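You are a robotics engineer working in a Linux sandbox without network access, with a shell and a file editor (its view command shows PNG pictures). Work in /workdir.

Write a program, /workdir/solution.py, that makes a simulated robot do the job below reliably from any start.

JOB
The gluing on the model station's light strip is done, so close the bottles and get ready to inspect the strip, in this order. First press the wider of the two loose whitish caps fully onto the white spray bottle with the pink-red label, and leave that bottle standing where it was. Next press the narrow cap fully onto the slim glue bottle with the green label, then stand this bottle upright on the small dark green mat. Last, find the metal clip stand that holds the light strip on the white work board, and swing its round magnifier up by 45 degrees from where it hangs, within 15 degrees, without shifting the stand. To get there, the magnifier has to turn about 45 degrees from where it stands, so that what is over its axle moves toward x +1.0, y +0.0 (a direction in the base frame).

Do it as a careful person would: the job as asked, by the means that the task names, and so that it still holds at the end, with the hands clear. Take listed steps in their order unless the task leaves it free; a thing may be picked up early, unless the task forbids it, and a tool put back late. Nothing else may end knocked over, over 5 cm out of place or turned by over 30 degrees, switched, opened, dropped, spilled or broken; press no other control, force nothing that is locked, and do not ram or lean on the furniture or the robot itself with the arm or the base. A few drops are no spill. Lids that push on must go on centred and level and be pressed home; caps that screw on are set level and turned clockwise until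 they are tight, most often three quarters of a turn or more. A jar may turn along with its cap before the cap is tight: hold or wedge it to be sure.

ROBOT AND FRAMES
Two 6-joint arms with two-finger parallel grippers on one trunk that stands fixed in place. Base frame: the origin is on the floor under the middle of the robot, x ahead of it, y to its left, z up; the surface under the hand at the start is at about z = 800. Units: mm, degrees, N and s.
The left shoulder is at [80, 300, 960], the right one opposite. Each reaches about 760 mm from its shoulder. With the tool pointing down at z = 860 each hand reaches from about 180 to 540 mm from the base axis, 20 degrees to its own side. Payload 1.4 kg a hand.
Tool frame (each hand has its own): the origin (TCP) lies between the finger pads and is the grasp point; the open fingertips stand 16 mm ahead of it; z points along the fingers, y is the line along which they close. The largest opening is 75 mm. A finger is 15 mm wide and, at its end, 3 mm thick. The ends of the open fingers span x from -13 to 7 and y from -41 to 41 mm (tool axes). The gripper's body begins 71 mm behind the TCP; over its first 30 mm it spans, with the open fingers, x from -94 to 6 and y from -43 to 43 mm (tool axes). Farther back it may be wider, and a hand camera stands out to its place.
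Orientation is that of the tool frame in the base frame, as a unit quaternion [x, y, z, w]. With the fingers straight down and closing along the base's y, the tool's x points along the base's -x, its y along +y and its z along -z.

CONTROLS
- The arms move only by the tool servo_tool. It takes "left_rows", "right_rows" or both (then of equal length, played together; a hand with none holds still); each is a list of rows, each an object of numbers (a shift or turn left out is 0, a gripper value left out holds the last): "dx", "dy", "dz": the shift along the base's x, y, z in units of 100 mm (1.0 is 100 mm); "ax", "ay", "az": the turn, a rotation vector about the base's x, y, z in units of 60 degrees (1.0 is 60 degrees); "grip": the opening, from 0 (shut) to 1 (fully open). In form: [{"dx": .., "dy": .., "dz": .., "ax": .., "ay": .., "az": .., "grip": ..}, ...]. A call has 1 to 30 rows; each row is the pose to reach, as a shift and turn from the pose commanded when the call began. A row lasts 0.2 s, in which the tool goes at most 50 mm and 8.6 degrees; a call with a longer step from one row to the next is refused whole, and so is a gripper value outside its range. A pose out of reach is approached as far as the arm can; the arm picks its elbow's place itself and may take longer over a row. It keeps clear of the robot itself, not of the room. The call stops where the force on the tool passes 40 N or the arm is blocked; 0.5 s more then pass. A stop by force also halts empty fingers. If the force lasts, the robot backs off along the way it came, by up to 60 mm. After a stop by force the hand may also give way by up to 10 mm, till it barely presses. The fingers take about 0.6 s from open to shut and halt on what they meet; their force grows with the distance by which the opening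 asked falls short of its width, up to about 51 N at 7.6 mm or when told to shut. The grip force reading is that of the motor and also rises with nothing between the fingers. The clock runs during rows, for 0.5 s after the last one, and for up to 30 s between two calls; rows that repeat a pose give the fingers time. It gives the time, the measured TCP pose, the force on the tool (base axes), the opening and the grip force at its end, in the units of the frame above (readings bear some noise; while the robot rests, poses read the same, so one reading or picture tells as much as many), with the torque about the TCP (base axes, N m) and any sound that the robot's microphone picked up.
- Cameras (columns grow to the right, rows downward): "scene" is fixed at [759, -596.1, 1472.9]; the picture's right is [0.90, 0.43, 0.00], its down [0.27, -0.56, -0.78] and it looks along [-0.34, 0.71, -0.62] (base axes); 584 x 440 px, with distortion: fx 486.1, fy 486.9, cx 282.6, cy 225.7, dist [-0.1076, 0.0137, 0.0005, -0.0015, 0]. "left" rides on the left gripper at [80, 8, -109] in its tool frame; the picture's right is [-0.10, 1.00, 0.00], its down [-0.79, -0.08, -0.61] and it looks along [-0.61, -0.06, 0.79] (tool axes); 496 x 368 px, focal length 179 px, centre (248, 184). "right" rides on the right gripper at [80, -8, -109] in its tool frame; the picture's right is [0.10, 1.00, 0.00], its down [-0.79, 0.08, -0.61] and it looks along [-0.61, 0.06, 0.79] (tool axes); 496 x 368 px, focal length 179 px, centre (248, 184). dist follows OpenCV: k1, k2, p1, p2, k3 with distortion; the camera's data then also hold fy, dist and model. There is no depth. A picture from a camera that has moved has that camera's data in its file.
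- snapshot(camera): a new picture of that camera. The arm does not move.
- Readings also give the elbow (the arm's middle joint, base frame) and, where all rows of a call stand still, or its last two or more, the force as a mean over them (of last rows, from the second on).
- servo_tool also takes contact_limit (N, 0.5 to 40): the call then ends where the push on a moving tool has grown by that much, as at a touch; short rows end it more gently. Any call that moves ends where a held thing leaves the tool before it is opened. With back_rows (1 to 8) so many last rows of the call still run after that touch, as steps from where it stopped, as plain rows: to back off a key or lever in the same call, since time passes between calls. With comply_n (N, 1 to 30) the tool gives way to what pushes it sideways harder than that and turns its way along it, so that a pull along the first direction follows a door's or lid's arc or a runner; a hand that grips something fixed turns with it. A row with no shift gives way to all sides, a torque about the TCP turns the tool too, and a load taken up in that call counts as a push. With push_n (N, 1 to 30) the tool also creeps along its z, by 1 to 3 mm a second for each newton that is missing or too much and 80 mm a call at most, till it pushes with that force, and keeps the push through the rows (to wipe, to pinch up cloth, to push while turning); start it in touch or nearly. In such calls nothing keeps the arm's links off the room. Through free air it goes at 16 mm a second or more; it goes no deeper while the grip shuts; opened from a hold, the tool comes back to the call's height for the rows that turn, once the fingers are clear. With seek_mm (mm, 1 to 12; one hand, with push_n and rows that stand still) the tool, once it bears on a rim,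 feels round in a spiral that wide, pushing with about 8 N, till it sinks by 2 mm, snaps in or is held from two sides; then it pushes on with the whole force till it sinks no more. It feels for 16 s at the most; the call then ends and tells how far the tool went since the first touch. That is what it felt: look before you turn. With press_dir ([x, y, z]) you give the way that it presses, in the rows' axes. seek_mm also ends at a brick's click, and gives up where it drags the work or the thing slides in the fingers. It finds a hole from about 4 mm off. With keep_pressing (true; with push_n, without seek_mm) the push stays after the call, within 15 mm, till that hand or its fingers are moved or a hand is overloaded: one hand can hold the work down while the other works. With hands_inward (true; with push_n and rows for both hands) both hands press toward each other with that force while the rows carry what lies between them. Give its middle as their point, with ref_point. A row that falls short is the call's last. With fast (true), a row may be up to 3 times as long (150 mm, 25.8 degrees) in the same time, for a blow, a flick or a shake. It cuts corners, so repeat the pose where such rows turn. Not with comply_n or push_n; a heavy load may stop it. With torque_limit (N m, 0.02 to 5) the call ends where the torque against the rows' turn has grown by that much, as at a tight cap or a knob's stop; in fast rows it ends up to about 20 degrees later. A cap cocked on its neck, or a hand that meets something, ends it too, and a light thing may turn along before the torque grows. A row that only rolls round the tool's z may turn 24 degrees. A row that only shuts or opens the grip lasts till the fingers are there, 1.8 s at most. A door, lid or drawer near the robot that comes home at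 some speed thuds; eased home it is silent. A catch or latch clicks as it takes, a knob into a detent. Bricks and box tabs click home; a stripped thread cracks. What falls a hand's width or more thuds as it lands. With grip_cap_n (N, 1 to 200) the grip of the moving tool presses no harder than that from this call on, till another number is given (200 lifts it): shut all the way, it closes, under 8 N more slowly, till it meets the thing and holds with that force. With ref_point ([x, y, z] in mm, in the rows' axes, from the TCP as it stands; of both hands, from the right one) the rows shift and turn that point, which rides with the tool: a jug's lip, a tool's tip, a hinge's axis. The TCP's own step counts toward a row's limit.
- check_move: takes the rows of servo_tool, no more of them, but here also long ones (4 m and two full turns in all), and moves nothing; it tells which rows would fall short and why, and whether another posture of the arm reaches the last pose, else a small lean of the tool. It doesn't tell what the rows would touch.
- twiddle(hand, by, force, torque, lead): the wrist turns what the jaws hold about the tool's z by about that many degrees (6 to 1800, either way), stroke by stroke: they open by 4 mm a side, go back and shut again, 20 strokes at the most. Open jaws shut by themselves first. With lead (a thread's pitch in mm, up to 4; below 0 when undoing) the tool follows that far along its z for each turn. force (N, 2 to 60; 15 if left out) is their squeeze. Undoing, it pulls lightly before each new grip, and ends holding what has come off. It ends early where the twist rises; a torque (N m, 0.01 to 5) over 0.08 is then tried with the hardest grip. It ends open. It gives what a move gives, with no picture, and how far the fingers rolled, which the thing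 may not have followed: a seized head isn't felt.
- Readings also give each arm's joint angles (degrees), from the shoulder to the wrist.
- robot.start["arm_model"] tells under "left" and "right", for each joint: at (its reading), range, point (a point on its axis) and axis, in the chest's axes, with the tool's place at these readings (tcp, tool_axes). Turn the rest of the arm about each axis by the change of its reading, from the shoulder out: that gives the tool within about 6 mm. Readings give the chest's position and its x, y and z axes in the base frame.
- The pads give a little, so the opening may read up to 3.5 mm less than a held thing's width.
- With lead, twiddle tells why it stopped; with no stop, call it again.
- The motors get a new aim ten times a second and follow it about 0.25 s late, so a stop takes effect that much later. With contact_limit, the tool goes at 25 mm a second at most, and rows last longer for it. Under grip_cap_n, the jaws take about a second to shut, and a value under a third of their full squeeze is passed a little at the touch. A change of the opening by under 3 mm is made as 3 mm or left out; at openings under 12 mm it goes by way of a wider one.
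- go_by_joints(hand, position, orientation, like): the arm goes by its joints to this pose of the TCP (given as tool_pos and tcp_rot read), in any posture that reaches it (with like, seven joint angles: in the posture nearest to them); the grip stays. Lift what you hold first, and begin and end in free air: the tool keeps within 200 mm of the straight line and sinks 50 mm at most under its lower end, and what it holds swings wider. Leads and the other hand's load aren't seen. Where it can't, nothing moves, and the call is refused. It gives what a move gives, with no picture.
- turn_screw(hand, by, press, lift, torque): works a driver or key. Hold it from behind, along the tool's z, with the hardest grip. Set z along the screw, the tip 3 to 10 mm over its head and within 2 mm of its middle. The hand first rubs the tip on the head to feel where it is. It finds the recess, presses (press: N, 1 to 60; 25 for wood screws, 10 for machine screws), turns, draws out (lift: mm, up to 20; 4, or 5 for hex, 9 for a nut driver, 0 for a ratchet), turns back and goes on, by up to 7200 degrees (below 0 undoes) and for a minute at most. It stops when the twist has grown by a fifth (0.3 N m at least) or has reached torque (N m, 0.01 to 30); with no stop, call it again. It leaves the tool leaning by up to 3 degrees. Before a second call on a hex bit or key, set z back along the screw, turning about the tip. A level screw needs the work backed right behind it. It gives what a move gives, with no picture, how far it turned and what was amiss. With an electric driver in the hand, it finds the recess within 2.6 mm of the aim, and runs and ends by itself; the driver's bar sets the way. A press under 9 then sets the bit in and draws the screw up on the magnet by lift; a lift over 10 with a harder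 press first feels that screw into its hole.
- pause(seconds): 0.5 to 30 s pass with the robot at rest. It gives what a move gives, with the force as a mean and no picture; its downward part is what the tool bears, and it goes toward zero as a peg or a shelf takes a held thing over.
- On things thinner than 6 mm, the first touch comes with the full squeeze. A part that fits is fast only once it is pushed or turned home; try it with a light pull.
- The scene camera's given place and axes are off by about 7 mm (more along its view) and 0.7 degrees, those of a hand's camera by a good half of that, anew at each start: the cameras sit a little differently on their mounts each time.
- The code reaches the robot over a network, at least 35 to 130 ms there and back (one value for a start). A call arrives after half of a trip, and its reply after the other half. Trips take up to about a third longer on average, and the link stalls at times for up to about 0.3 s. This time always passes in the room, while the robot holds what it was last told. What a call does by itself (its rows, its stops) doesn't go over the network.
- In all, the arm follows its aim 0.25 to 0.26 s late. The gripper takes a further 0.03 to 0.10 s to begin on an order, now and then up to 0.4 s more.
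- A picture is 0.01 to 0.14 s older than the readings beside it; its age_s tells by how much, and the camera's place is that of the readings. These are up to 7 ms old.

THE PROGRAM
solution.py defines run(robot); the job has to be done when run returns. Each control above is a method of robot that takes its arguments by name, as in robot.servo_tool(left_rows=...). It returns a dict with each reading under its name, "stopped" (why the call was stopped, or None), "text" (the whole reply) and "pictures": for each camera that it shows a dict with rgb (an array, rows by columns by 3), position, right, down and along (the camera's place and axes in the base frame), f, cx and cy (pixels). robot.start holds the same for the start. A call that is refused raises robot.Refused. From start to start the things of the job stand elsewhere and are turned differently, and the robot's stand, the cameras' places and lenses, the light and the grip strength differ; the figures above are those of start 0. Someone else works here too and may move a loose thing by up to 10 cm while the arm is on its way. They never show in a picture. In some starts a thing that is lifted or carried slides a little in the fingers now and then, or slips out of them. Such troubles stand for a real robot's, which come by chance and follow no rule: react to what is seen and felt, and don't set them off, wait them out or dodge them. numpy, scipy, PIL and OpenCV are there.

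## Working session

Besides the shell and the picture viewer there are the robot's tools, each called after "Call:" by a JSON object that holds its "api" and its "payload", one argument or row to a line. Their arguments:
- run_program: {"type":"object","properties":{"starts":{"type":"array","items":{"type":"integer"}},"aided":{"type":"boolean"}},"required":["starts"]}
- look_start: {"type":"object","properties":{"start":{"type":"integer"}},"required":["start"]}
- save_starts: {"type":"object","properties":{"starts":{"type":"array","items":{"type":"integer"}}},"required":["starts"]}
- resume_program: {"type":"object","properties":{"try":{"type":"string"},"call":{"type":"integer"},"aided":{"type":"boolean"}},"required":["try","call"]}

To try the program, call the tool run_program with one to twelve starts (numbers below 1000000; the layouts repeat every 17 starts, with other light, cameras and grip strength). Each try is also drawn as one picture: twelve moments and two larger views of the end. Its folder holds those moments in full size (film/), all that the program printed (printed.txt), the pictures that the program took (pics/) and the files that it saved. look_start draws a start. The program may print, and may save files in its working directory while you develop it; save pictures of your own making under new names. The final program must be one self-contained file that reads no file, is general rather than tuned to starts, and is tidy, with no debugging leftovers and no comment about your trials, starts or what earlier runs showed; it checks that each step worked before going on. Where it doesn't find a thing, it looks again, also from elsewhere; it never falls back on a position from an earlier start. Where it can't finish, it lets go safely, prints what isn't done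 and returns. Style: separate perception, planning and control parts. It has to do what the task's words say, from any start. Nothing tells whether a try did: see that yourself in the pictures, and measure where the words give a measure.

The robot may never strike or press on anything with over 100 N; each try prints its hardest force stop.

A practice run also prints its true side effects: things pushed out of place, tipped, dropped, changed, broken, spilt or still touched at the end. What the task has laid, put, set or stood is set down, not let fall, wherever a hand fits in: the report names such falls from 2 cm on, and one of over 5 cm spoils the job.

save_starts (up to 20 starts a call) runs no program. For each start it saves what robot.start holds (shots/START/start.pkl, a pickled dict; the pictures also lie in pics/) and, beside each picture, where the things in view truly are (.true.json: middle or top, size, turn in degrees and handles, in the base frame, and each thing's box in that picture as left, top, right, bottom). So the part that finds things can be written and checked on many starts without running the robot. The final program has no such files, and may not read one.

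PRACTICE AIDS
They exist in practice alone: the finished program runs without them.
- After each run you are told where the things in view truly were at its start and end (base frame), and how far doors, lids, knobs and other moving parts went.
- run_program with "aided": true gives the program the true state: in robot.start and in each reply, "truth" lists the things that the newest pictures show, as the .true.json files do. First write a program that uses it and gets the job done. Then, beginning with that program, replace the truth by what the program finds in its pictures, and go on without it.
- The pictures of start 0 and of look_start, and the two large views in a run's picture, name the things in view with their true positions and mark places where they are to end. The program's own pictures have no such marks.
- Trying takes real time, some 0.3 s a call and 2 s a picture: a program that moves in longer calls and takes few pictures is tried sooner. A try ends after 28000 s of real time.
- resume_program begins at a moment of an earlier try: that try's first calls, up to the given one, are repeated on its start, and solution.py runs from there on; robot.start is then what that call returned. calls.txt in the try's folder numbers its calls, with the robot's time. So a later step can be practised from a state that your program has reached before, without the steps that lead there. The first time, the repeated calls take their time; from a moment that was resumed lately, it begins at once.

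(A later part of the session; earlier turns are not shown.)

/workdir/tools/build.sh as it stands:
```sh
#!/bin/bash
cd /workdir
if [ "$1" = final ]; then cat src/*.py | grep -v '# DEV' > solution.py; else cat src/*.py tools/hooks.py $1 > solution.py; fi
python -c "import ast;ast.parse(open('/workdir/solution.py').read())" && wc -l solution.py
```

Call:
{"api": "run_program", "payload": {
  "starts": [200,201,202,203,204,205,206,207,208,209]
}}

```text
start 200: the program ran to its end; ended at 273 s after 185 calls; force stops 0; side effects: none; picture: runs/033_start200/film.png
truly, at the start (base frame, mm): glue activator bottle middle [392.0, 65.0, 852.0], turned 84.0 degrees; instant glue bottle middle [451.0, 268.0, 847.0], turned -167.0 degrees; small craft mat middle [604.0, -22.0, 803.0], turned -90.0 degrees; magnifier middle [619.0, 135.0, 856.0], turned to -0.2 degrees (shut -5.0, open 95.0); spray cap middle [450.0, -110.0, 814.0], turned -90.0 degrees; activator spray button middle [392.0, 65.0, 915.0], slid to -0.0 (shut 0.0, open 5.0); notched model roof middle [620.0, 400.0, 810.0], turned -84.0 degrees; spare clamp pin middle [679.0, 219.0, 851.0], turned to -0.0 degrees (shut -50.0, open 50.0); spare-clamp wing nut middle [689.0, 219.0, 863.0], turned to -0.0 degrees (shut -180.0, open 90.0); magnifier wing nut middle [675.0, 131.0, 886.0], turned to 0.0 degrees (shut -180.0, open 90.0); model entrance steps middle [580.0, 560.0, 806.0], turned -86.0 degrees; stand cross bar middle [700.0, 147.0, 876.0], turned to -0.0 degrees (shut -60.0, open 60.0); helping-hands stand middle [700.0, 136.0, 851.0], turned -91.0 degrees; green circuit board middle [675.0, 502.0, 801.0], turned -98.0 degrees; pliers handle middle [694.0, -114.0, 828.0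], turned to 34.0 degrees (shut 0.0, open 50.0); model wall panel middle [460.0, -650.0, 801.0], turned -90.0 degrees
truly, at the end (base frame, mm): glue activator bottle middle [390.0, 63.0, 852.0], turned 84.0 degrees; instant glue bottle middle [607.0, -28.0, 851.0], turned 159.0 degrees; small craft mat middle [604.0, -22.0, 803.0], turned -90.0 degrees; magnifier middle [624.0, 134.0, 915.0], turned to 48.3 degrees (shut -5.0, open 95.0); model wall panel middle [460.0, -650.0, 801.0], turned -90.0 degrees; spray cap middle [390.0, 63.0, 912.0], turned -66.0 degrees; notched model roof middle [620.0, 400.0, 810.0], turned -84.0 degrees; model entrance steps middle [580.0, 560.0, 806.0], turned -86.0 degrees; sponge middle [340.0, -730.0, 816.0]; green circuit board middle [675.0, 502.0, 801.0], turned -98.0 degrees; spare clamp pin middle [679.0, 219.0, 851.0], turned to -0.0 degrees (shut -50.0, open 50.0); top bench cabinet drawer middle [510.0, -600.0, 671.0], slid to 0.0 (shut 0.0, open 455.0); spare-clamp wing nut middle [689.0, 219.0, 863.0], turned to 0.0 degrees (shut -180.0, open 90.0)
truly, parts that move: magnifier turns from -5 (shut) to 95 (open) degrees: -0.2 at the start, -0.2 to 48.3 on the way, 48.3 at the end; activator spray button slides from 0 (shut) to 5 (open) mm: -0 at the start, -0 to -0 on the way, -0 at the end; spare clamp pin turns from -50 (shut) to 50 (open) degrees: -0 at the start, -0 to -0 on the way, -0 at the end; spare-clamp wing nut turns from -180 (shut) to 90 (open) degrees: -0 at the start, -0 to -0 on the way, 0 at the end; magnifier wing nut turns from -180 (shut) to 90 (open) degrees: 0 at the start, 0 to 0 on the way, 0 at the end; stand cross bar turns from -60 (shut) to 60 (open) degrees: -0 at the start, -0.1 to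 -0 on the way, -0 at the end; pliers handle turns from 0 (shut) to 50 (open) degrees: 34 at the start, 34 to 34 on the way, 34 at the end; clip wing nut turns from -180 (shut) to 90 (open) degrees: 0 at the start, 0 to 0 on the way, 0 at the end
All done.

start 201: the program ran to its end; ended at 263 s after 175 calls; force stops 0; side effects: none; picture: runs/033_start201/film.png
truly, at the start (base frame, mm): glue activator bottle middle [481.0, -115.0, 852.0], turned -121.0 degrees; instant glue bottle middle [396.0, 95.0, 847.0], turned 147.0 degrees; small craft mat middle [604.0, -122.0, 803.0], turned -90.0 degrees; magnifier middle [619.0, 35.0, 856.0], turned to -0.2 degrees (shut -5.0, open 95.0); spray cap middle [450.0, -210.0, 814.0], turned -90.0 degrees; glue cap middle [440.0, 130.0, 811.0], turned -90.0 degrees; activator spray button middle [481.0, -115.0, 915.0], slid to -0.0 (shut 0.0, open 5.0); notched model roof middle [620.0, 300.0, 810.0], turned -84.0 degrees; model entrance steps middle [580.0, 460.0, 806.0], turned -86.0 degrees; pliers handle middle [694.0, -214.0, 828.0], turned to 34.0 degrees (shut 0.0, open 50.0); spare clamp pin middle [679.0, 119.0, 851.0], turned to -0.0 degrees (shut -50.0, open 50.0); spare-clamp wing nut middle [689.0, 119.0, 863.0], turned to -0.0 degrees (shut -180.0, open 90.0); long-nose pliers middle [732.0, -221.0, 828.0], turned 63.0 degrees; yellow strip lead middle [715.0, -151.0, 881.0]; solder reel middle [751.0, 391.0, 815.0], turned -70.0 degrees; blue strip lead middle [704.0, -88.0, 846.0]
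truly, at the end (base frame, mm): glue activator bottle middle [481.0, -115.0, 852.0], turned -120.0 degrees; instant glue bottle middle [603.0, -128.0, 851.0], turned 129.0 degrees; small craft mat middle [604.0, -122.0, 803.0], turned -90.0 degrees; magnifier middle [618.0, 32.0, 905.0], turned to 39.5 degrees (shut -5.0, open 95.0); spray cap middle [481.0, -115.0, 912.0], turned -88.0 degrees; notched model roof middle [620.0, 300.0, 810.0], turned -84.0 degrees; glue cap middle [603.0, -128.0, 892.0], turned -97.0 degrees; model wall panel middle [460.0, -750.0, 801.0], turned -90.0 degrees
truly, parts that move: magnifier turns from -5 (shut) to 95 (open) degrees: -0.2 at the start, -0.2 to 39.6 on the way, 39.5 at the end; activator spray button slides from 0 (shut) to 5 (open) mm: -0 at the start, -0 to -0 on the way, -0 at the end; pliers handle turns from 0 (shut) to 50 (open) degrees: 34 at the start, 34 to 34 on the way, 34 at the end; spare clamp pin turns from -50 (shut) to 50 (open) degrees: -0 at the start, -0 to -0 on the way, -0 at the end; spare-clamp wing nut turns from -180 (shut) to 90 (open) degrees: -0 at the start, -0 to -0 on the way, 0 at the end; magnifier wing nut turns from -180 (shut) to 90 (open) degrees: 0 at the start, 0 to 0 on the way, 0 at the end; clip wing nut turns from -180 (shut) to 90 (open) degrees: 0 at the start, 0 to 0 on the way, 0 at the end; clip arm turns from -60 (shut) to 60 (open) degrees: -0 at the start, -0.1 to -0 on the way, -0.1 at the end
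All done.

start 202: the program ran to its end; ended at 271 s after 188 calls; force stops 0; side effects: none; picture: runs/033_start202/film.png
truly, at the start (base frame, mm): glue activator bottle middle [403.0, -72.0, 852.0], turned 143.0 degrees; instant glue bottle middle [483.0, 129.0, 847.0], turned -21.0 degrees; small craft mat middle [654.0, -72.0, 803.0], turned -90.0 degrees; magnifier middle [669.0, 85.0, 856.0], turned to -0.2 degrees (shut -5.0, open 95.0); glue cap middle [490.0, 180.0, 811.0], turned -90.0 degrees; spray cap middle [500.0, -160.0, 814.0], turned -90.0 degrees; activator spray button middle [403.0, -72.0, 915.0], slid to -0.0 (shut 0.0, open 5.0); notched model roof middle [670.0, 350.0, 810.0], turned -84.0 degrees; model entrance steps middle [630.0, 510.0, 806.0], turned -86.0 degrees; spare clamp pin middle [729.0, 169.0, 851.0], turned to -0.0 degrees (shut -50.0, open 50.0); spare-clamp wing nut middle [739.0, 169.0, 863.0], turned to -0.0 degrees (shut -180.0, open 90.0); pliers handle middle [744.0, -164.0, 828.0], turned to 34.0 degrees (shut 0.0, open 50.0); magnifier wing nut middle [725.0, 81.0, 886.0], turned to 0.0 degrees (shut -180.0, open 90.0); long-nose pliers middle [782.0, -171.0, 828.0], turned 63.0 degrees; stand cross bar middle [750.0, 97.0, 876.0], turned to -0.0 degrees (shut -60.0, open 60.0); helping-hands stand middle [750.0, 86.0, 851.0], turned -91.0 degrees
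truly, at the end (base frame, mm): glue activator bottle middle [404.0, -71.0, 852.0], turned 143.0 degrees; instant glue bottle middle [674.0, -71.0, 851.0], turned -44.0 degrees; small craft mat middle [654.0, -72.0, 803.0], turned -90.0 degrees; magnifier middle [674.0, 83.0, 912.0], turned to 45.2 degrees (shut -5.0, open 95.0); spray cap middle [404.0, -71.0, 912.0], turned -78.0 degrees; notched model roof middle [670.0, 350.0, 810.0], turned -84.0 degrees; model wall panel middle [510.0, -700.0, 801.0], turned -90.0 degrees; sponge middle [390.0, -780.0, 816.0]
truly, parts that move: magnifier turns from -5 (shut) to 95 (open) degrees: -0.2 at the start, -0.2 to 45.2 on the way, 45.2 at the end; activator spray button slides from 0 (shut) to 5 (open) mm: -0 at the start, -0 to -0 on the way, -0 at the end; spare clamp pin turns from -50 (shut) to 50 (open) degrees: -0 at the start, -0 to -0 on the way, -0 at the end; spare-clamp wing nut turns from -180 (shut) to 90 (open) degrees: -0 at the start, -0 to -0 on the way, -0 at the end; pliers handle turns from 0 (shut) to 50 (open) degrees: 34 at the start, 34 to 34 on the way, 34 at the end; magnifier wing nut turns from -180 (shut) to 90 (open) degrees: 0 at the start, 0 to 0 on the way, 0 at the end; stand cross bar turns from -60 (shut) to 60 (open) degrees: -0 at the start, -0.5 to -0 on the way, -0.5 at the end; bar wing nut turns from -180 (shut) to 90 (open) degrees: -0 at the start, -0 to -0 on the way, -0 at the end
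All done.

start 203: the program ran to its end; ended at 343 s after 230 calls; force stops 0; side effects: none; picture: runs/033_start203/film.png
truly, at the start (base frame, mm): glue activator bottle middle [477.0, -102.0, 852.0], turned 152.0 degrees; instant glue bottle middle [527.0, 192.0, 847.0], turned 13.0 degrees; small craft mat middle [654.0, -122.0, 803.0], turned -90.0 degrees; magnifier middle [669.0, 35.0, 856.0], turned to -0.2 degrees (shut -5.0, open 95.0); spray cap middle [500.0, -210.0, 814.0], turned -90.0 degrees; glue cap middle [490.0, 130.0, 811.0], turned -90.0 degrees; activator spray button middle [477.0, -102.0, 915.0], slid to -0.0 (shut 0.0, open 5.0); notched model roof middle [670.0, 300.0, 810.0], turned -84.0 degrees; model entrance steps middle [630.0, 460.0, 806.0], turned -86.0 degrees; green circuit board middle [725.0, 402.0, 801.0], turned -98.0 degrees; pliers handle middle [744.0, -214.0, 828.0], turned to 34.0 degrees (shut 0.0, open 50.0); spare-clamp wing nut middle [739.0, 119.0, 863.0], turned to -0.0 degrees (shut -180.0, open 90.0); long-nose pliers middle [782.0, -221.0, 828.0], turned 63.0 degrees; yellow strip lead middle [765.0, -151.0, 881.0]; blue strip lead middle [754.0, -88.0, 846.0]; solder reel middle [801.0, 391.0, 815.0], turned -70.0 degrees
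truly, at the end (base frame, mm): glue activator bottle middle [478.0, -102.0, 852.0], turned 151.0 degrees; instant glue bottle middle [650.0, -128.0, 851.0], turned -15.0 degrees; small craft mat middle [654.0, -122.0, 803.0], turned -90.0 degrees; magnifier middle [669.0, 33.0, 905.0], turned to 39.7 degrees (shut -5.0, open 95.0); spray cap middle [478.0, -102.0, 912.0], turned -78.0 degrees; model entrance steps middle [630.0, 460.0, 806.0], turned -86.0 degrees; notched model roof middle [670.0, 300.0, 810.0], turned -84.0 degrees; model wall panel middle [510.0, -750.0, 801.0], turned -90.0 degrees
truly, parts that move: magnifier turns from -5 (shut) to 95 (open) degrees: -0.2 at the start, -0.2 to 39.8 on the way, 39.7 at the end; activator spray button slides from 0 (shut) to 5 (open) mm: -0 at the start, -0 to -0 on the way, -0 at the end; pliers handle turns from 0 (shut) to 50 (open) degrees: 34 at the start, 34 to 34 on the way, 34 at the end; spare-clamp wing nut turns from -180 (shut) to 90 (open) degrees: -0 at the start, -0 to -0 on the way, 0 at the end; magnifier wing nut turns from -180 (shut) to 90 (open) degrees: 0 at the start, 0 to 0 on the way, 0 at the end; stand cross bar turns from -60 (shut) to 60 (open) degrees: -0 at the start, -0.2 to -0 on the way, -0.2 at the end; clip arm turns from -60 (shut) to 60 (open) degrees: -0 at the start, -0.1 to -0 on the way, -0.1 at the end; spare clamp pin turns from -50 (shut) to 50 (open) degrees: -0 at the start, -0 to -0 on the way, -0 at the end
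All done.

start 204: the program ran to its end; ended at 281 s after 188 calls; force stops 0; side effects: none; picture: runs/033_start204/film.png
truly, at the start (base frame, mm): glue activator bottle middle [414.0, -14.0, 852.0], turned -167.0 degrees; instant glue bottle middle [475.0, 125.0, 847.0], turned 54.0 degrees; small craft mat middle [654.0, -22.0, 803.0], turned -90.0 degrees; magnifier middle [669.0, 135.0, 856.0], turned to -0.2 degrees (shut -5.0, open 95.0); glue cap middle [490.0, 230.0, 811.0], turned -90.0 degrees; spray cap middle [500.0, -110.0, 814.0], turned -90.0 degrees; activator spray button middle [414.0, -14.0, 915.0], slid to -0.0 (shut 0.0, open 5.0); notched model roof middle [670.0, 400.0, 810.0], turned -84.0 degrees; spare-clamp wing nut middle [739.0, 219.0, 863.0], turned to -0.0 degrees (shut -180.0, open 90.0); model entrance steps middle [630.0, 560.0, 806.0], turned -86.0 degrees; magnifier wing nut middle [725.0, 131.0, 886.0], turned to 0.0 degrees (shut -180.0, open 90.0); model wall panel middle [510.0, -650.0, 801.0], turned -90.0 degrees; stand cross bar middle [750.0, 147.0, 876.0], turned to -0.0 degrees (shut -60.0, open 60.0); helping-hands stand middle [750.0, 136.0, 851.0], turned -91.0 degrees; green circuit board middle [725.0, 502.0, 801.0], turned -98.0 degrees; pliers handle middle [744.0, -114.0, 828.0], turned to 34.0 degrees (shut 0.0, open 50.0)
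truly, at the end (base frame, mm): glue activator bottle middle [415.0, -13.0, 852.0], turned -167.0 degrees; instant glue bottle middle [648.0, -27.0, 851.0], turned 46.0 degrees; small craft mat middle [654.0, -22.0, 803.0], turned -90.0 degrees; magnifier middle [671.0, 133.0, 910.0], turned to 43.5 degrees (shut -5.0, open 95.0); model wall panel middle [510.0, -650.0, 801.0], turned -90.0 degrees; sponge middle [390.0, -730.0, 816.0]; notched model roof middle [670.0, 400.0, 810.0], turned -84.0 degrees; spray cap middle [415.0, -13.0, 912.0], turned -75.0 degrees; model entrance steps middle [630.0, 560.0, 806.0], turned -86.0 degrees
truly, parts that move: magnifier turns from -5 (shut) to 95 (open) degrees: -0.2 at the start, -0.2 to 43.5 on the way, 43.5 at the end; activator spray button slides from 0 (shut) to 5 (open) mm: -0 at the start, -0 to -0 on the way, -0 at the end; spare-clamp wing nut turns from -180 (shut) to 90 (open) degrees: -0 at the start, -0 to -0 on the way, -0 at the end; magnifier wing nut turns from -180 (shut) to 90 (open) degrees: 0 at the start, 0 to 0 on the way, 0 at the end; stand cross bar turns from -60 (shut) to 60 (open) degrees: -0 at the start, -0.1 to -0 on the way, -0.1 at the end; pliers handle turns from 0 (shut) to 50 (open) degrees: 34 at the start, 34 to 34 on the way, 34 at the end; clip arm turns from -60 (shut) to 60 (open) degrees: -0 at the start, -0.1 to -0 on the way, -0.1 at the end; spare clamp pin turns from -50 (shut) to 50 (open) degrees: -0 at the start, -0 to -0 on the way, -0 at the end
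All done.

start 205: the program ran to its end; ended at 259 s after 179 calls; force stops 0; side effects: none; picture: runs/033_start205/film.png
truly, at the start (base frame, mm): glue activator bottle middle [381.0, -11.0, 852.0], turned -163.0 degrees; instant glue bottle middle [495.0, 239.0, 847.0], turned -89.0 degrees; small craft mat middle [604.0, -22.0, 803.0], turned -90.0 degrees; magnifier middle [619.0, 135.0, 856.0], turned to -0.2 degrees (shut -5.0, open 95.0); glue cap middle [440.0, 230.0, 811.0], turned -90.0 degrees; spray cap middle [450.0, -110.0, 814.0], turned -90.0 degrees; notched model roof middle [620.0, 400.0, 810.0], turned -84.0 degrees; activator spray button middle [381.0, -11.0, 915.0], slid to -0.0 (shut 0.0, open 5.0); magnifier wing nut middle [675.0, 131.0, 886.0], turned to 0.0 degrees (shut -180.0, open 90.0); model entrance steps middle [580.0, 560.0, 806.0], turned -86.0 degrees; stand cross bar middle [700.0, 147.0, 876.0], turned to -0.0 degrees (shut -60.0, open 60.0); helping-hands stand middle [700.0, 136.0, 851.0], turned -91.0 degrees; pliers handle middle [694.0, -114.0, 828.0], turned to 34.0 degrees (shut 0.0, open 50.0); green circuit board middle [675.0, 502.0, 801.0], turned -98.0 degrees; model wall panel middle [460.0, -650.0, 801.0], turned -90.0 degrees; clip wing nut middle [697.0, 87.0, 895.0], turned to 0.0 degrees (shut -180.0, open 90.0)
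truly, at the end (base frame, mm): glue activator bottle middle [381.0, -11.0, 852.0], turned -163.0 degrees; instant glue bottle middle [605.0, -20.0, 851.0], turned -111.0 degrees; small craft mat middle [604.0, -22.0, 803.0], turned -90.0 degrees; magnifier middle [619.0, 129.0, 912.0], turned to 45.1 degrees (shut -5.0, open 95.0); model wall panel middle [460.0, -650.0, 801.0], turned -90.0 degrees; notched model roof middle [620.0, 400.0, 810.0], turned -84.0 degrees; model entrance steps middle [580.0, 560.0, 806.0], turned -86.0 degrees; sponge middle [340.0, -730.0, 816.0]; spray cap middle [381.0, -11.0, 912.0], turned -73.0 degrees; top bench cabinet drawer middle [510.0, -600.0, 671.0], slid to 0.0 (shut 0.0, open 455.0); green circuit board middle [675.0, 502.0, 801.0], turned -98.0 degrees; spare clamp pin middle [671.0, 217.0, 851.0], turned to -0.0 degrees (shut -50.0, open 50.0); spare-clamp wing nut middle [682.0, 218.0, 863.0], turned to -0.0 degrees (shut -180.0, open 90.0); wire spool middle [659.0, -629.0, 815.0], turned 60.0 degrees
truly, parts that move: magnifier turns from -5 (shut) to 95 (open) degrees: -0.2 at the start, -0.2 to 45.1 on the way, 45.1 at the end; activator spray button slides from 0 (shut) to 5 (open) mm: -0 at the start, -0 to -0 on the way, -0 at the end; magnifier wing nut turns from -180 (shut) to 90 (open) degrees: 0 at the start, 0 to 0 on the way, 0 at the end; stand cross bar turns from -60 (shut) to 60 (open) degrees: -0 at the start, -0.1 to -0 on the way, -0 at the end; pliers handle turns from 0 (shut) to 50 (open) degrees: 34 at the start, 34 to 34 on the way, 34 at the end; clip wing nut turns from -180 (shut) to 90 (open) degrees: 0 at the start, 0 to 0 on the way, 0 at the end; clip arm turns from -60 (shut) to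 60 (open) degrees: -0 at the start, -0.1 to -0 on the way, -0.1 at the end; crocodile clip turns from 0 (shut) to 26 (open) degrees: -0.1 at the start, -0.1 to -0.1 on the way, -0.1 at the end
All done.

start 206: the program ran to its end; ended at 275 s after 201 calls; force stops 0; side effects: none; picture: runs/033_start206/film.png
truly, at the start (base frame, mm): glue activator bottle middle [342.0, -36.0, 852.0], turned -69.0 degrees; instant glue bottle middle [426.0, 149.0, 847.0], turned 145.0 degrees; small craft mat middle [554.0, -122.0, 803.0], turned -90.0 degrees; magnifier middle [569.0, 35.0, 856.0], turned to -0.2 degrees (shut -5.0, open 95.0); spray cap middle [400.0, -210.0, 814.0], turned -90.0 degrees; glue cap middle [390.0, 130.0, 811.0], turned -90.0 degrees; notched model roof middle [570.0, 300.0, 810.0], turned -84.0 degrees; model entrance steps middle [530.0, 460.0, 806.0], turned -86.0 degrees; green circuit board middle [625.0, 402.0, 801.0], turned -98.0 degrees; pliers handle middle [644.0, -214.0, 828.0], turned to 34.0 degrees (shut 0.0, open 50.0); activator spray button middle [342.0, -36.0, 915.0], slid to -0.0 (shut 0.0, open 5.0); spare clamp pin middle [629.0, 119.0, 851.0], turned to -0.0 degrees (shut -50.0, open 50.0); long-nose pliers middle [682.0, -221.0, 828.0], turned 63.0 degrees; spare-clamp wing nut middle [639.0, 119.0, 863.0], turned to -0.0 degrees (shut -180.0, open 90.0); yellow strip lead middle [665.0, -151.0, 881.0]; blue strip lead middle [654.0, -88.0, 846.0]
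truly, at the end (base frame, mm): glue activator bottle middle [343.0, -36.0, 852.0], turned -70.0 degrees; instant glue bottle middle [551.0, -126.0, 851.0], turned 114.0 degrees; small craft mat middle [554.0, -122.0, 803.0], turned -90.0 degrees; magnifier middle [571.0, 31.0, 913.0], turned to 46.2 degrees (shut -5.0, open 95.0); model entrance steps middle [530.0, 460.0, 806.0], turned -86.0 degrees; notched model roof middle [570.0, 300.0, 810.0], turned -84.0 degrees; spray cap middle [343.0, -36.0, 912.0], turned -65.0 degrees; glue cap middle [551.0, -126.0, 892.0], turned -139.0 degrees; model wall panel middle [410.0, -750.0, 801.0], turned -90.0 degrees; pliers handle middle [644.0, -214.0, 828.0], turned to 34.0 degrees (shut 0.0, open 50.0); long-nose pliers middle [682.0, -221.0, 828.0], turned 63.0 degrees; spare clamp pin middle [626.0, 117.0, 851.0], turned to -0.0 degrees (shut -50.0, open 50.0)
truly, parts that move: magnifier turns from -5 (shut) to 95 (open) degrees: -0.2 at the start, -0.2 to 46.2 on the way, 46.2 at the end; pliers handle turns from 0 (shut) to 50 (open) degrees: 34 at the start, 34 to 34 on the way, 34 at the end; activator spray button slides from 0 (shut) to 5 (open) mm: -0 at the start, -0 to -0 on the way, -0 at the end; spare clamp pin turns from -50 (shut) to 50 (open) degrees: -0 at the start, -0 to -0 on the way, -0 at the end; spare-clamp wing nut turns from -180 (shut) to 90 (open) degrees: -0 at the start, -0 to -0 on the way, -0 at the end; clip arm turns from -60 (shut) to 60 (open) degrees: -0 at the start, -0.1 to -0 on the way, -0.1 at the end; clip wing nut turns from -180 (shut) to 90 (open) degrees: 0 at the start, 0 to 0 on the way, 0 at the end; magnifier wing nut turns from -180 (shut) to 90 (open) degrees: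 0 at the start, 0 to 0 on the way, 0 at the end
All done.

start 207: the program ran to its end; ended at 353 s after 242 calls; force stops 0; side effects: none; picture: runs/033_start207/film.png
truly, at the start (base frame, mm): glue activator bottle middle [384.0, -147.0, 852.0], turned -154.0 degrees; instant glue bottle middle [574.0, 111.0, 847.0], turned 36.0 degrees; small craft mat middle [654.0, -122.0, 803.0], turned -90.0 degrees; magnifier middle [669.0, 35.0, 856.0], turned to -0.2 degrees (shut -5.0, open 95.0); spray cap middle [500.0, -210.0, 814.0], turned -90.0 degrees; activator spray button middle [384.0, -147.0, 915.0], slid to -0.0 (shut 0.0, open 5.0); glue cap middle [490.0, 130.0, 811.0], turned -90.0 degrees; notched model roof middle [670.0, 300.0, 810.0], turned -84.0 degrees; pliers handle middle [744.0, -214.0, 828.0], turned to 34.0 degrees (shut 0.0, open 50.0); spare-clamp wing nut middle [739.0, 119.0, 863.0], turned to -0.0 degrees (shut -180.0, open 90.0); long-nose pliers middle [782.0, -221.0, 828.0], turned 63.0 degrees; yellow strip lead middle [765.0, -151.0, 881.0]; blue strip lead middle [754.0, -88.0, 846.0]; solder reel middle [801.0, 391.0, 815.0], turned -70.0 degrees; magnifier wing nut middle [725.0, 31.0, 886.0], turned to 0.0 degrees (shut -180.0, open 90.0); stand cross bar middle [750.0, 47.0, 876.0], turned to -0.0 degrees (shut -60.0, open 60.0)
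truly, at the end (base frame, mm): glue activator bottle middle [385.0, -146.0, 852.0], turned -155.0 degrees; instant glue bottle middle [647.0, -124.0, 851.0], turned 14.0 degrees; small craft mat middle [654.0, -122.0, 803.0], turned -90.0 degrees; magnifier middle [676.0, 27.0, 912.0], turned to 45.7 degrees (shut -5.0, open 95.0); spray cap middle [385.0, -146.0, 912.0], turned -78.0 degrees; notched model roof middle [670.0, 300.0, 810.0], turned -84.0 degrees; glue cap middle [647.0, -124.0, 892.0], turned -110.0 degrees
truly, parts that move: magnifier turns from -5 (shut) to 95 (open) degrees: -0.2 at the start, -0.2 to 45.8 on the way, 45.7 at the end; activator spray button slides from 0 (shut) to 5 (open) mm: -0 at the start, -0 to -0 on the way, -0 at the end; pliers handle turns from 0 (shut) to 50 (open) degrees: 34 at the start, 34 to 34 on the way, 34 at the end; spare-clamp wing nut turns from -180 (shut) to 90 (open) degrees: -0 at the start, -0 to -0 on the way, -0 at the end; magnifier wing nut turns from -180 (shut) to 90 (open) degrees: 0 at the start, 0 to 0 on the way, 0 at the end; stand cross bar turns from -60 (shut) to 60 (open) degrees: -0 at the start, -0.3 to -0 on the way, -0.3 at the end; clip wing nut turns from -180 (shut) to 90 (open) degrees: 0 at the start, 0 to 0 on the way, 0 at the end; bar wing nut turns from -180 (shut) to 90 (open) degrees: -0 at the start, -0 to -0 on the way, -0 at the end
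All done.

start 208: the program ran to its end; ended at 132 s after 74 calls; force stops 0; side effects: none; picture: runs/033_start208/film.png
truly, at the start (base frame, mm): glue activator bottle middle [385.0, -43.0, 852.0], turned -61.0 degrees; instant glue bottle middle [512.0, 81.0, 847.0], turned 51.0 degrees; small craft mat middle [654.0, -122.0, 803.0], turned -90.0 degrees; magnifier middle [669.0, 35.0, 856.0], turned to -0.2 degrees (shut -5.0, open 95.0); spray cap middle [500.0, -210.0, 814.0], turned -90.0 degrees; glue cap middle [490.0, 130.0, 811.0], turned -90.0 degrees; activator spray button middle [385.0, -43.0, 915.0], slid to -0.0 (shut 0.0, open 5.0); notched model roof middle [670.0, 300.0, 810.0], turned -84.0 degrees; green circuit board middle [725.0, 402.0, 801.0], turned -98.0 degrees; pliers handle middle [744.0, -214.0, 828.0], turned to 34.0 degrees (shut 0.0, open 50.0); spare clamp pin middle [729.0, 119.0, 851.0], turned to -0.0 degrees (shut -50.0, open 50.0); spare-clamp wing nut middle [739.0, 119.0, 863.0], turned to -0.0 degrees (shut -180.0, open 90.0); long-nose pliers middle [782.0, -221.0, 828.0], turned 63.0 degrees; yellow strip lead middle [765.0, -151.0, 881.0]; solder reel middle [801.0, 391.0, 815.0], turned -70.0 degrees; blue strip lead middle [754.0, -88.0, 846.0]
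truly, at the end (base frame, mm): glue activator bottle middle [385.0, -43.0, 852.0], turned -61.0 degrees; instant glue bottle middle [512.0, 81.0, 847.0], turned 51.0 degrees; small craft mat middle [654.0, -122.0, 803.0], turned -90.0 degrees; magnifier middle [669.0, 35.0, 856.0], turned to -0.2 degrees (shut -5.0, open 95.0); glue cap middle [490.0, 130.0, 811.0], turned -90.0 degrees; model entrance steps middle [630.0, 460.0, 806.0], turned -86.0 degrees; notched model roof middle [670.0, 300.0, 810.0], turned -84.0 degrees; spray cap middle [500.0, -210.0, 814.0], turned -90.0 degrees; green circuit board middle [725.0, 402.0, 801.0], turned -98.0 degrees; activator spray button middle [385.0, -43.0, 915.0], slid to -0.0 (shut 0.0, open 5.0); spare clamp pin middle [729.0, 119.0, 851.0], turned to -0.0 degrees (shut -50.0, open 50.0); spare-clamp wing nut middle [739.0, 119.0, 863.0], turned to -0.0 degrees (shut -180.0, open 90.0); soldering iron middle [802.0, 485.0, 842.0], turned -90.0 degrees; magnifier wing nut middle [725.0, 31.0, 886.0], turned to 0.0 degrees (shut -180.0, open 90.0); stand cross bar middle [750.0, 47.0, 876.0], turned to -0.0 degrees (shut -60.0, open 60.0); bar wing nut middle [763.0, 54.0, 879.0], turned to -0.0 degrees (shut -180.0, open 90.0)
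truly, parts that move: magnifier turns from -5 (shut) to 95 (open) degrees: -0.2 at the start, -0.2 to -0.2 on the way, -0.2 at the end; activator spray button slides from 0 (shut) to 5 (open) mm: -0 at the start, -0 to -0 on the way, -0 at the end; pliers handle turns from 0 (shut) to 50 (open) degrees: 34 at the start, 34 to 34 on the way, 34 at the end; spare clamp pin turns from -50 (shut) to 50 (open) degrees: -0 at the start, -0 to -0 on the way, -0 at the end; spare-clamp wing nut turns from -180 (shut) to 90 (open) degrees: -0 at the start, -0 to -0 on the way, -0 at the end; magnifier wing nut turns from -180 (shut) to 90 (open) degrees: 0 at the start, 0 to 0 on the way, 0 at the end; stand cross bar turns from -60 (shut) to 60 (open) degrees: -0 at the start, -0 to -0 on the way, -0 at the end; bar wing nut turns from -180 (shut) to 90 (open) degrees: -0 at the start, -0 to -0 on the way, -0 at the end
While trying to find the things: the left hand cannot get a view.
While trying to find the things: the left hand cannot get a view.
While trying to find the things: the left hand cannot get a view.
While trying to find the things: the left hand cannot get a view.
Not done: find the things; cap the spray bottle; cap the glue bottle; stand the glue bottle on the mat; swing the magnifier up

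start 209: the program ran to its end; ended at 260 s after 181 calls; force stops 0; side effects: none; picture: runs/033_start209/film.png
truly, at the start (base frame, mm): glue activator bottle middle [385.0, 63.0, 852.0], turned -121.0 degrees; instant glue bottle middle [451.0, 4.0, 847.0], turned -77.0 degrees; small craft mat middle [604.0, -72.0, 803.0], turned -90.0 degrees; magnifier middle [619.0, 85.0, 856.0], turned to -0.2 degrees (shut -5.0, open 95.0); glue cap middle [440.0, 180.0, 811.0], turned -90.0 degrees; spray cap middle [450.0, -160.0, 814.0], turned -90.0 degrees; activator spray button middle [385.0, 63.0, 915.0], slid to -0.0 (shut 0.0, open 5.0); notched model roof middle [620.0, 350.0, 810.0], turned -84.0 degrees; model entrance steps middle [580.0, 510.0, 806.0], turned -86.0 degrees; spare clamp pin middle [679.0, 169.0, 851.0], turned to -0.0 degrees (shut -50.0, open 50.0); spare-clamp wing nut middle [689.0, 169.0, 863.0], turned to -0.0 degrees (shut -180.0, open 90.0); green circuit board middle [675.0, 452.0, 801.0], turned -98.0 degrees; pliers handle middle [694.0, -164.0, 828.0], turned to 34.0 degrees (shut 0.0, open 50.0); magnifier wing nut middle [675.0, 81.0, 886.0], turned to 0.0 degrees (shut -180.0, open 90.0); long-nose pliers middle [732.0, -171.0, 828.0], turned 63.0 degrees; stand cross bar middle [700.0, 97.0, 876.0], turned to -0.0 degrees (shut -60.0, open 60.0)
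truly, at the end (base frame, mm): glue activator bottle middle [385.0, 63.0, 852.0], turned -121.0 degrees; instant glue bottle middle [609.0, -75.0, 851.0], turned -92.0 degrees; small craft mat middle [604.0, -72.0, 803.0], turned -90.0 degrees; magnifier middle [620.0, 83.0, 913.0], turned to 46.1 degrees (shut -5.0, open 95.0); model entrance steps middle [580.0, 510.0, 806.0], turned -86.0 degrees; spray cap middle [385.0, 63.0, 912.0], turned -65.0 degrees; notched model roof middle [620.0, 350.0, 810.0], turned -84.0 degrees; model wall panel middle [460.0, -700.0, 801.0], turned -90.0 degrees; green circuit board middle [675.0, 452.0, 801.0], turned -98.0 degrees; sponge middle [340.0, -780.0, 816.0]; glue cap middle [609.0, -75.0, 892.0], turned -104.0 degrees
truly, parts that move: magnifier turns from -5 (shut) to 95 (open) degrees: -0.2 at the start, -0.2 to 46.1 on the way, 46.1 at the end; activator spray button slides from 0 (shut) to 5 (open) mm: -0 at the start, -0 to -0 on the way, -0 at the end; spare clamp pin turns from -50 (shut) to 50 (open) degrees: -0 at the start, -0 to -0 on the way, -0 at the end; spare-clamp wing nut turns from -180 (shut) to 90 (open) degrees: -0 at the start, -0 to -0 on the way, 0 at the end; pliers handle turns from 0 (shut) to 50 (open) degrees: 34 at the start, 34 to 34 on the way, 34 at the end; magnifier wing nut turns from -180 (shut) to 90 (open) degrees: 0 at the start, 0 to 0 on the way, 0 at the end; stand cross bar turns from -60 (shut) to 60 (open) degrees: -0 at the start, -0.1 to -0 on the way, -0.1 at the end; clip wing nut turns from -180 (shut) to 90 (open) degrees: 0 at the start, 0 to 0 on the way, 0 at the end
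All done.
```

```bash
cd /workdir; cp solution.py /tmp/final_033.py; bash tools/build.sh; ls runs/033_start208 runs/033_start208/pics | head -50; cat runs/033_start208/calls.txt | cut -c1-160 | head -40
```

```text
1859 solution.py
runs/033_start208:
calls.txt
film
film.png
pics
printed.txt
solution.py

runs/033_start208/pics:
000_left.json
000_left.png
000_right.json
000_right.png
000_scene.json
000_scene.png
006_scene.json
006_scene.png
009_left.json
009_left.png
013_right.json
013_right.png
019_left.json
019_left.png
021_left.json
021_left.png
023_left.json
023_left.png
027_scene.json
027_scene.png
030_left.json
030_left.png
034_right.json
034_right.png
040_left.json
040_left.png
042_left.json
042_left.png
046_left.json
046_left.png
049_scene.json
049_scene.png
052_left.json
052_left.png
056_right.json
056_right.png
062_left.json
062_left.png
064_left.json
064_left.png
067_left.json
1 1.8 s servo_tool
2 3.5 s servo_tool
3 5.5 s servo_tool
4 7.5 s servo_tool
5 7.6 s snapshot
6 9.0 s servo_tool
7 11.7 s servo_tool
8 11.8 s snapshot
9 14.8 s servo_tool
10 18.3 s servo_tool
11 18.3 s snapshot
12 22.8 s servo_tool
13 26.0 s servo_tool
14 39.1 s servo_tool
15 39.2 s snapshot
16 41.0 s servo_tool
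17 41.0 s snapshot
18 43.8 s servo_tool
19 43.9 s snapshot
20 48.5 s servo_tool
21 49.4 s servo_tool
22 49.5 s snapshot
23 50.5 s servo_tool
24 51.4 s servo_tool
25 51.5 s snapshot
26 52.8 s servo_tool
27 56.6 s servo_tool
28 56.7 s snapshot
29 59.5 s servo_tool
30 63.4 s servo_tool
31 70.9 s servo_tool
32 71.0 s snapshot
33 71.9 s servo_tool
34 72.0 s snapshot
35 75.9 s servo_tool
36 77.7 s servo_tool
37 77.8 s snapshot
38 79.2 s servo_tool
39 80.1 s servo_tool
40 80.2 s snapshot
```

Call:
{"api": "run_program", "payload": {
  "starts": [208],
  "aided": true
}}

```text
start 208: the program ran to its end; ended at 131 s after 74 calls; force stops 0; side effects: none; picture: runs/034_start208/film.png
truly, at the start (base frame, mm): glue activator bottle middle [385.0, -43.0, 852.0], turned -61.0 degrees; instant glue bottle middle [512.0, 81.0, 847.0], turned 51.0 degrees; small craft mat middle [654.0, -122.0, 803.0], turned -90.0 degrees; magnifier middle [669.0, 35.0, 856.0], turned to -0.2 degrees (shut -5.0, open 95.0); spray cap middle [500.0, -210.0, 814.0], turned -90.0 degrees; glue cap middle [490.0, 130.0, 811.0], turned -90.0 degrees; activator spray button middle [385.0, -43.0, 915.0], slid to -0.0 (shut 0.0, open 5.0); notched model roof middle [670.0, 300.0, 810.0], turned -84.0 degrees; green circuit board middle [725.0, 402.0, 801.0], turned -98.0 degrees; pliers handle middle [744.0, -214.0, 828.0], turned to 34.0 degrees (shut 0.0, open 50.0); spare clamp pin middle [729.0, 119.0, 851.0], turned to -0.0 degrees (shut -50.0, open 50.0); spare-clamp wing nut middle [739.0, 119.0, 863.0], turned to -0.0 degrees (shut -180.0, open 90.0); long-nose pliers middle [782.0, -221.0, 828.0], turned 63.0 degrees; yellow strip lead middle [765.0, -151.0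, 881.0]; solder reel middle [801.0, 391.0, 815.0], turned -70.0 degrees; blue strip lead middle [754.0, -88.0, 846.0]
truly, at the end (base frame, mm): glue activator bottle middle [385.0, -43.0, 852.0], turned -61.0 degrees; instant glue bottle middle [512.0, 81.0, 847.0], turned 51.0 degrees; small craft mat middle [654.0, -122.0, 803.0], turned -90.0 degrees; magnifier middle [669.0, 35.0, 856.0], turned to -0.2 degrees (shut -5.0, open 95.0); model entrance steps middle [630.0, 460.0, 806.0], turned -86.0 degrees; glue cap middle [490.0, 130.0, 811.0], turned -90.0 degrees; notched model roof middle [670.0, 300.0, 810.0], turned -84.0 degrees; spray cap middle [500.0, -210.0, 814.0], turned -90.0 degrees; green circuit board middle [725.0, 402.0, 801.0], turned -98.0 degrees; activator spray button middle [385.0, -43.0, 915.0], slid to -0.0 (shut 0.0, open 5.0); soldering iron middle [802.0, 485.0, 842.0], turned -90.0 degrees; spare clamp pin middle [729.0, 119.0, 851.0], turned to -0.0 degrees (shut -50.0, open 50.0); spare-clamp wing nut middle [739.0, 119.0, 863.0], turned to -0.0 degrees (shut -180.0, open 90.0); solder reel middle [801.0, 391.0, 815.0], turned -70.0 degrees; magnifier wing nut middle [725.0, 31.0, 886.0], turned to 0.0 degrees (shut -180.0, open 90.0); stand cross bar middle [750.0, 47.0, 876.0], turned to -0.0 degrees (shut -60.0, open 60.0)
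truly, parts that move: magnifier turns from -5 (shut) to 95 (open) degrees: -0.2 at the start, -0.2 to -0.2 on the way, -0.2 at the end; activator spray button slides from 0 (shut) to 5 (open) mm: -0 at the start, -0 to -0 on the way, -0 at the end; pliers handle turns from 0 (shut) to 50 (open) degrees: 34 at the start, 34 to 34 on the way, 34 at the end; spare clamp pin turns from -50 (shut) to 50 (open) degrees: -0 at the start, -0 to -0 on the way, -0 at the end; spare-clamp wing nut turns from -180 (shut) to 90 (open) degrees: -0 at the start, -0 to -0 on the way, -0 at the end; magnifier wing nut turns from -180 (shut) to 90 (open) degrees: 0 at the start, 0 to 0 on the way, 0 at the end; stand cross bar turns from -60 (shut) to 60 (open) degrees: -0 at the start, -0 to -0 on the way, -0 at the end
19 While trying to find the things: the left hand cannot get a view.
37 While trying to find the things: the left hand cannot get a view.
55 While trying to find the things: the left hand cannot get a view.
73 While trying to find the things: the left hand cannot get a view.
73 Not done: find the things; cap the spray bottle; cap the glue bottle; stand the glue bottle on the mat; swing the magnifier up
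```

```bash
cd /workdir; cut -c1-190 runs/034_start208/trace.txt | head -70; ls runs/034_start208/pics | head -30
```

```text
1    slide left miss [-1.   0.3 -0.4]
2    slide right miss [-0.9 -0.7 -0.2]
3 go left [ 310.  400. 1000.] yaw 20 pitch 20 miss [0.8 0.2 0.1] rows 7 t 5.50
4 go right [ 310. -400. 1000.] yaw -20 pitch 20 miss [ 0.4 -0.1  0.8] rows 7 t 7.50
5 mat (1.17, array([213.2,  98.4, 804. ]), array([-440.8,  220.4,    2. ]), -66.0)
7 go left [340. 200. 990.] yaw -20 pitch 20 miss [ 0.8  0.5 -0.6] rows 10 t 11.70
8    fit spray bottle [388.4 -55.  812. ] err [  3.4 -12.   12. ] moved [-7.5 15.6 12. ] tilt 4.6 q 0.82 seen 1.00 d 319 find_station/survey/look
8    fit glue bottle [506.3  76.  816.1] err [-5.7 -5.  16.1] moved [-19.7  11.8  16.1] tilt 3.6 q 0.82 seen 1.00 d 370 find_station/survey/look
8    plumb left spray bottle tilt [-2.2  4. ] off [ 2.4  1.9 -0.7]
10 go right [ 340. -200.  990.] yaw 20 pitch 20 miss [0.1 0.5 0.9] rows 14 t 18.30
11    fit spray bottle [379.6 -55.9 787.7] err [ -5.4 -12.9 -12.3] moved [  6.5  10.6 -12.3] tilt 2.3 q 0.66 seen 1.00 d 298 find_station/survey/look
11    fit glue bottle [372.9 -59.1 788.8] err [-139.1 -140.1  -11.2] moved [  4.2   2.8 -11.2] tilt 7.6 q 0.40 seen 1.00 d 300 find_station/survey/look
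11    plumb right spray bottle tilt [ 2.3 -0.3] off [-1.6  0.9 -0.3]
12 go left [ 310.  400. 1000.] yaw 20 pitch 20 miss [-0.8 -0.2 -1.8] rows 9 t 22.60
13 go right [ 310. -400. 1000.] yaw -20 pitch 20 miss [-0.4 -0.9  0.3] rows 13 t 25.90
13 located spray bottle [380.4 -49.9 800. ] err [-4.6 -6.9 -0. ] support 0.73
13 located glue bottle [496.2  68.9 800. ] err [-15.8 -12.1   0. ] support 0.25
13 located wide cap [ 491.8 -215.5  800. ] err [-8.2 -5.5  0. ] support 0.72
13 located narrow cap [484.2 123.5 800. ] err [-5.8 -6.5 -0. ] support 0.72
13 missing set()
14 go left [268.4 205.  980. ] yaw -25 pitch 55 miss [-0.6  0.5  0.8] rows 11 t 37.70
16 go left [259.9 247.2 980. ] yaw -40 pitch 55 miss [-0.7  0.1 -1.2] rows 5 t 39.60
17    ring [529.3  32.1 848.4] err [-139.7   -2.9   -7.6] score 0.39
17    ring [529.4  26.  846. ] err [-139.6   -9.   -10. ] score 0.30
17 found ring err [-139.6   -5.9   -8.8] score 0.34
18 go left [ 64.4 133.3 980. ] yaw -88 pitch 55 miss [136.   78.5   1.3] rows 11 t 42.50
19 PRINT While trying to find the things: the left hand cannot get a view.
20 go left [ 310.  400. 1000.] yaw 20 pitch 20 miss [144.1  80.1   7.2] rows 19 t 47.10
21 go left [ 310.  400. 1000.] yaw 20 pitch 20 miss [173.3  97.6  14.8] rows 11 t 47.90
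24 go left [450. 230. 990.] yaw -45 pitch 30 miss [ 42.  270.7  25.4] rows 21 t 50.00
25    fit spray bottle [679.7 400.3 801.3] err [294.7 443.3   1.3] moved [3.7 0.3 1.3] tilt 1.6 q 0.13 seen 0.75 d 204 start_over/survey/look
25    fit glue bottle [646.  423.9 785.8] err [134.  342.9 -14.2] moved [ 10.3   4.4 -14.2] tilt 2.0 q 0.09 seen 1.00 d 215 start_over/survey/look
27 go right [ 450. -230.  990.] yaw 45 pitch 30 miss [-0.8 -0.1 -0.5] rows 16 t 55.20
28    fit spray bottle [389.4 -46.6 791.5] err [ 4.4 -3.6 -8.5] moved [-1.9 12.1 -8.5] tilt 3.0 q 0.76 seen 1.00 d 283 start_over/survey/look
28    fit glue bottle [514.9  56.  792.8] err [  2.9 -25.   -7.2] moved [ 4.6 13.7 -7.2] tilt 4.0 q 0.72 seen 0.76 d 433 start_over/survey/look
28    plumb right spray bottle tilt [ 2.5 -1.6] off [-2.6  0.8 -2.2]
29 go left [ 310.  400. 1000.] yaw 20 pitch 20 miss [178.4 100.2   7.6] rows 22 t 57.90
30 go right [ 310. -400. 1000.] yaw -20 pitch 20 miss [-0.4 -0.2  0.5] rows 16 t 61.80
30 located spray bottle [390.4 -57.5 800. ] err [  5.4 -14.5   0. ] support 0.52
30 located glue bottle [655.1  27.7 800. ] err [143.1 -53.3   0. ] support 0.17
30 located wide cap [ 501.4 -219.9  800. ] err [ 1.4 -9.9  0. ] support 0.64
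30 located narrow cap [488.4 118.5 800. ] err [ -1.6 -11.5   0. ] support 0.47
30 missing set()
31 go left [268.4 205.  980. ] yaw -25 pitch 55 miss [219.6 296.   27.7] rows 20 t 69.00
33 go left [259.9 247.2 980. ] yaw -40 pitch 55 miss [231.  255.4  29.7] rows 27 t 70.10
34    ring [221.2   3.9 835. ] err [-447.8  -31.1  -21. ] score 0.00
34    ring [221.6   3.7 834.9] err [-447.4  -31.3  -21.1] score 0.00
34 found ring err [-447.6  -31.2  -21.1] score 0.00
36 go left [ 64.4 133.3 980. ] yaw -88 pitch 55 miss [323.4 303.1  19.1] rows 6 t 76.10
37 PRINT While trying to find the things: the left hand cannot get a view.
38 go left [ 310.  400. 1000.] yaw 20 pitch 20 miss [158.9  35.1  29.2] rows 22 t 77.60
39 go left [ 310.  400. 1000.] yaw 20 pitch 20 miss [161.   35.8  29. ] rows 12 t 78.60
42 go left [290. 140. 990.] yaw -30 pitch 10 miss [183.3 296.3  39. ] rows 19 t 80.70
43    fit spray bottle [599.8 341.4 801. ] err [214.8 384.4   1. ] moved [-1.5  1.8  1. ] tilt 3.1 q 0.28 seen 0.81 d 181 start_over/survey/look
43    fit glue bottle [657.3 352.8 790.6] err [145.3 271.8  -9.4] moved [ 5.9  1.4 -9.4] tilt 1.6 q 0.27 seen 1.00 d 227 start_over/survey/look
45 go right [ 290. -140.  990.] yaw 30 pitch 10 miss [-1.2  0.1 -1.4] rows 15 t 85.80
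46    fit spray bottle [400.4 -58.2 794.5] err [ 15.4 -15.2  -5.5] moved [ 8.5  2.  -5.5] tilt 1.9 q 0.65 seen 1.00 d 331 start_over/survey/look
46    fit glue bottle [558.7  95.7 797.9] err [46.7 14.7 -2.1] moved [26.1 19.5 -2.1] tilt 0.5 q 0.70 seen 0.50 d 498 start_over/survey/look
46    plumb right spray bottle tilt [-1.4  1.3] off [-2.6 -0.2 -2.9]
47 go left [ 310.  400. 1000.] yaw 20 pitch 20 miss [165.7  37.3  29.2] rows 19 t 88.80
48 go right [ 310. -400. 1000.] yaw -20 pitch 20 miss [-0.1 -0.4 -0.2] rows 15 t 92.50
48 located spray bottle [386.1 -49.4 800. ] err [ 1.1 -6.4 -0. ] support 0.47
48 located glue bottle [655.1  27.7 800. ] err [143.1 -53.3   0. ] support 0.21
48 located wide cap [ 502.3 -213.1  800. ] err [ 2.3 -3.1  0. ] support 0.52
48 located narrow cap [487.  124.7 800. ] err [-3.  -5.3  0. ] support 0.45
48 missing set()
49 go left [268.4 205.  980. ] yaw -25 pitch 55 miss [207.  232.7  48.9] rows 19 t 100.20
51 go left [259.9 247.2 980. ] yaw -40 pitch 55 miss [218.7 191.4  48.5] rows 27 t 101.20
52    ring [491.4 330.8 845.7] err [-177.6  295.8  -10.3] score 0.15
52    ring [492.3 330.3 845.8] err [-176.7  295.3  -10.2] score 0.15
000_left.json
000_left.png
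000_right.json
000_right.png
000_scene.json
000_scene.png
006_scene.json
006_scene.png
009_left.json
009_left.png
013_right.json
013_right.png
019_left.json
019_left.png
021_left.json
021_left.png
023_left.json
023_left.png
027_scene.json
027_scene.png
030_left.json
030_left.png
034_right.json
034_right.png
040_left.json
040_left.png
042_left.json
042_left.png
046_left.json
046_left.png
```

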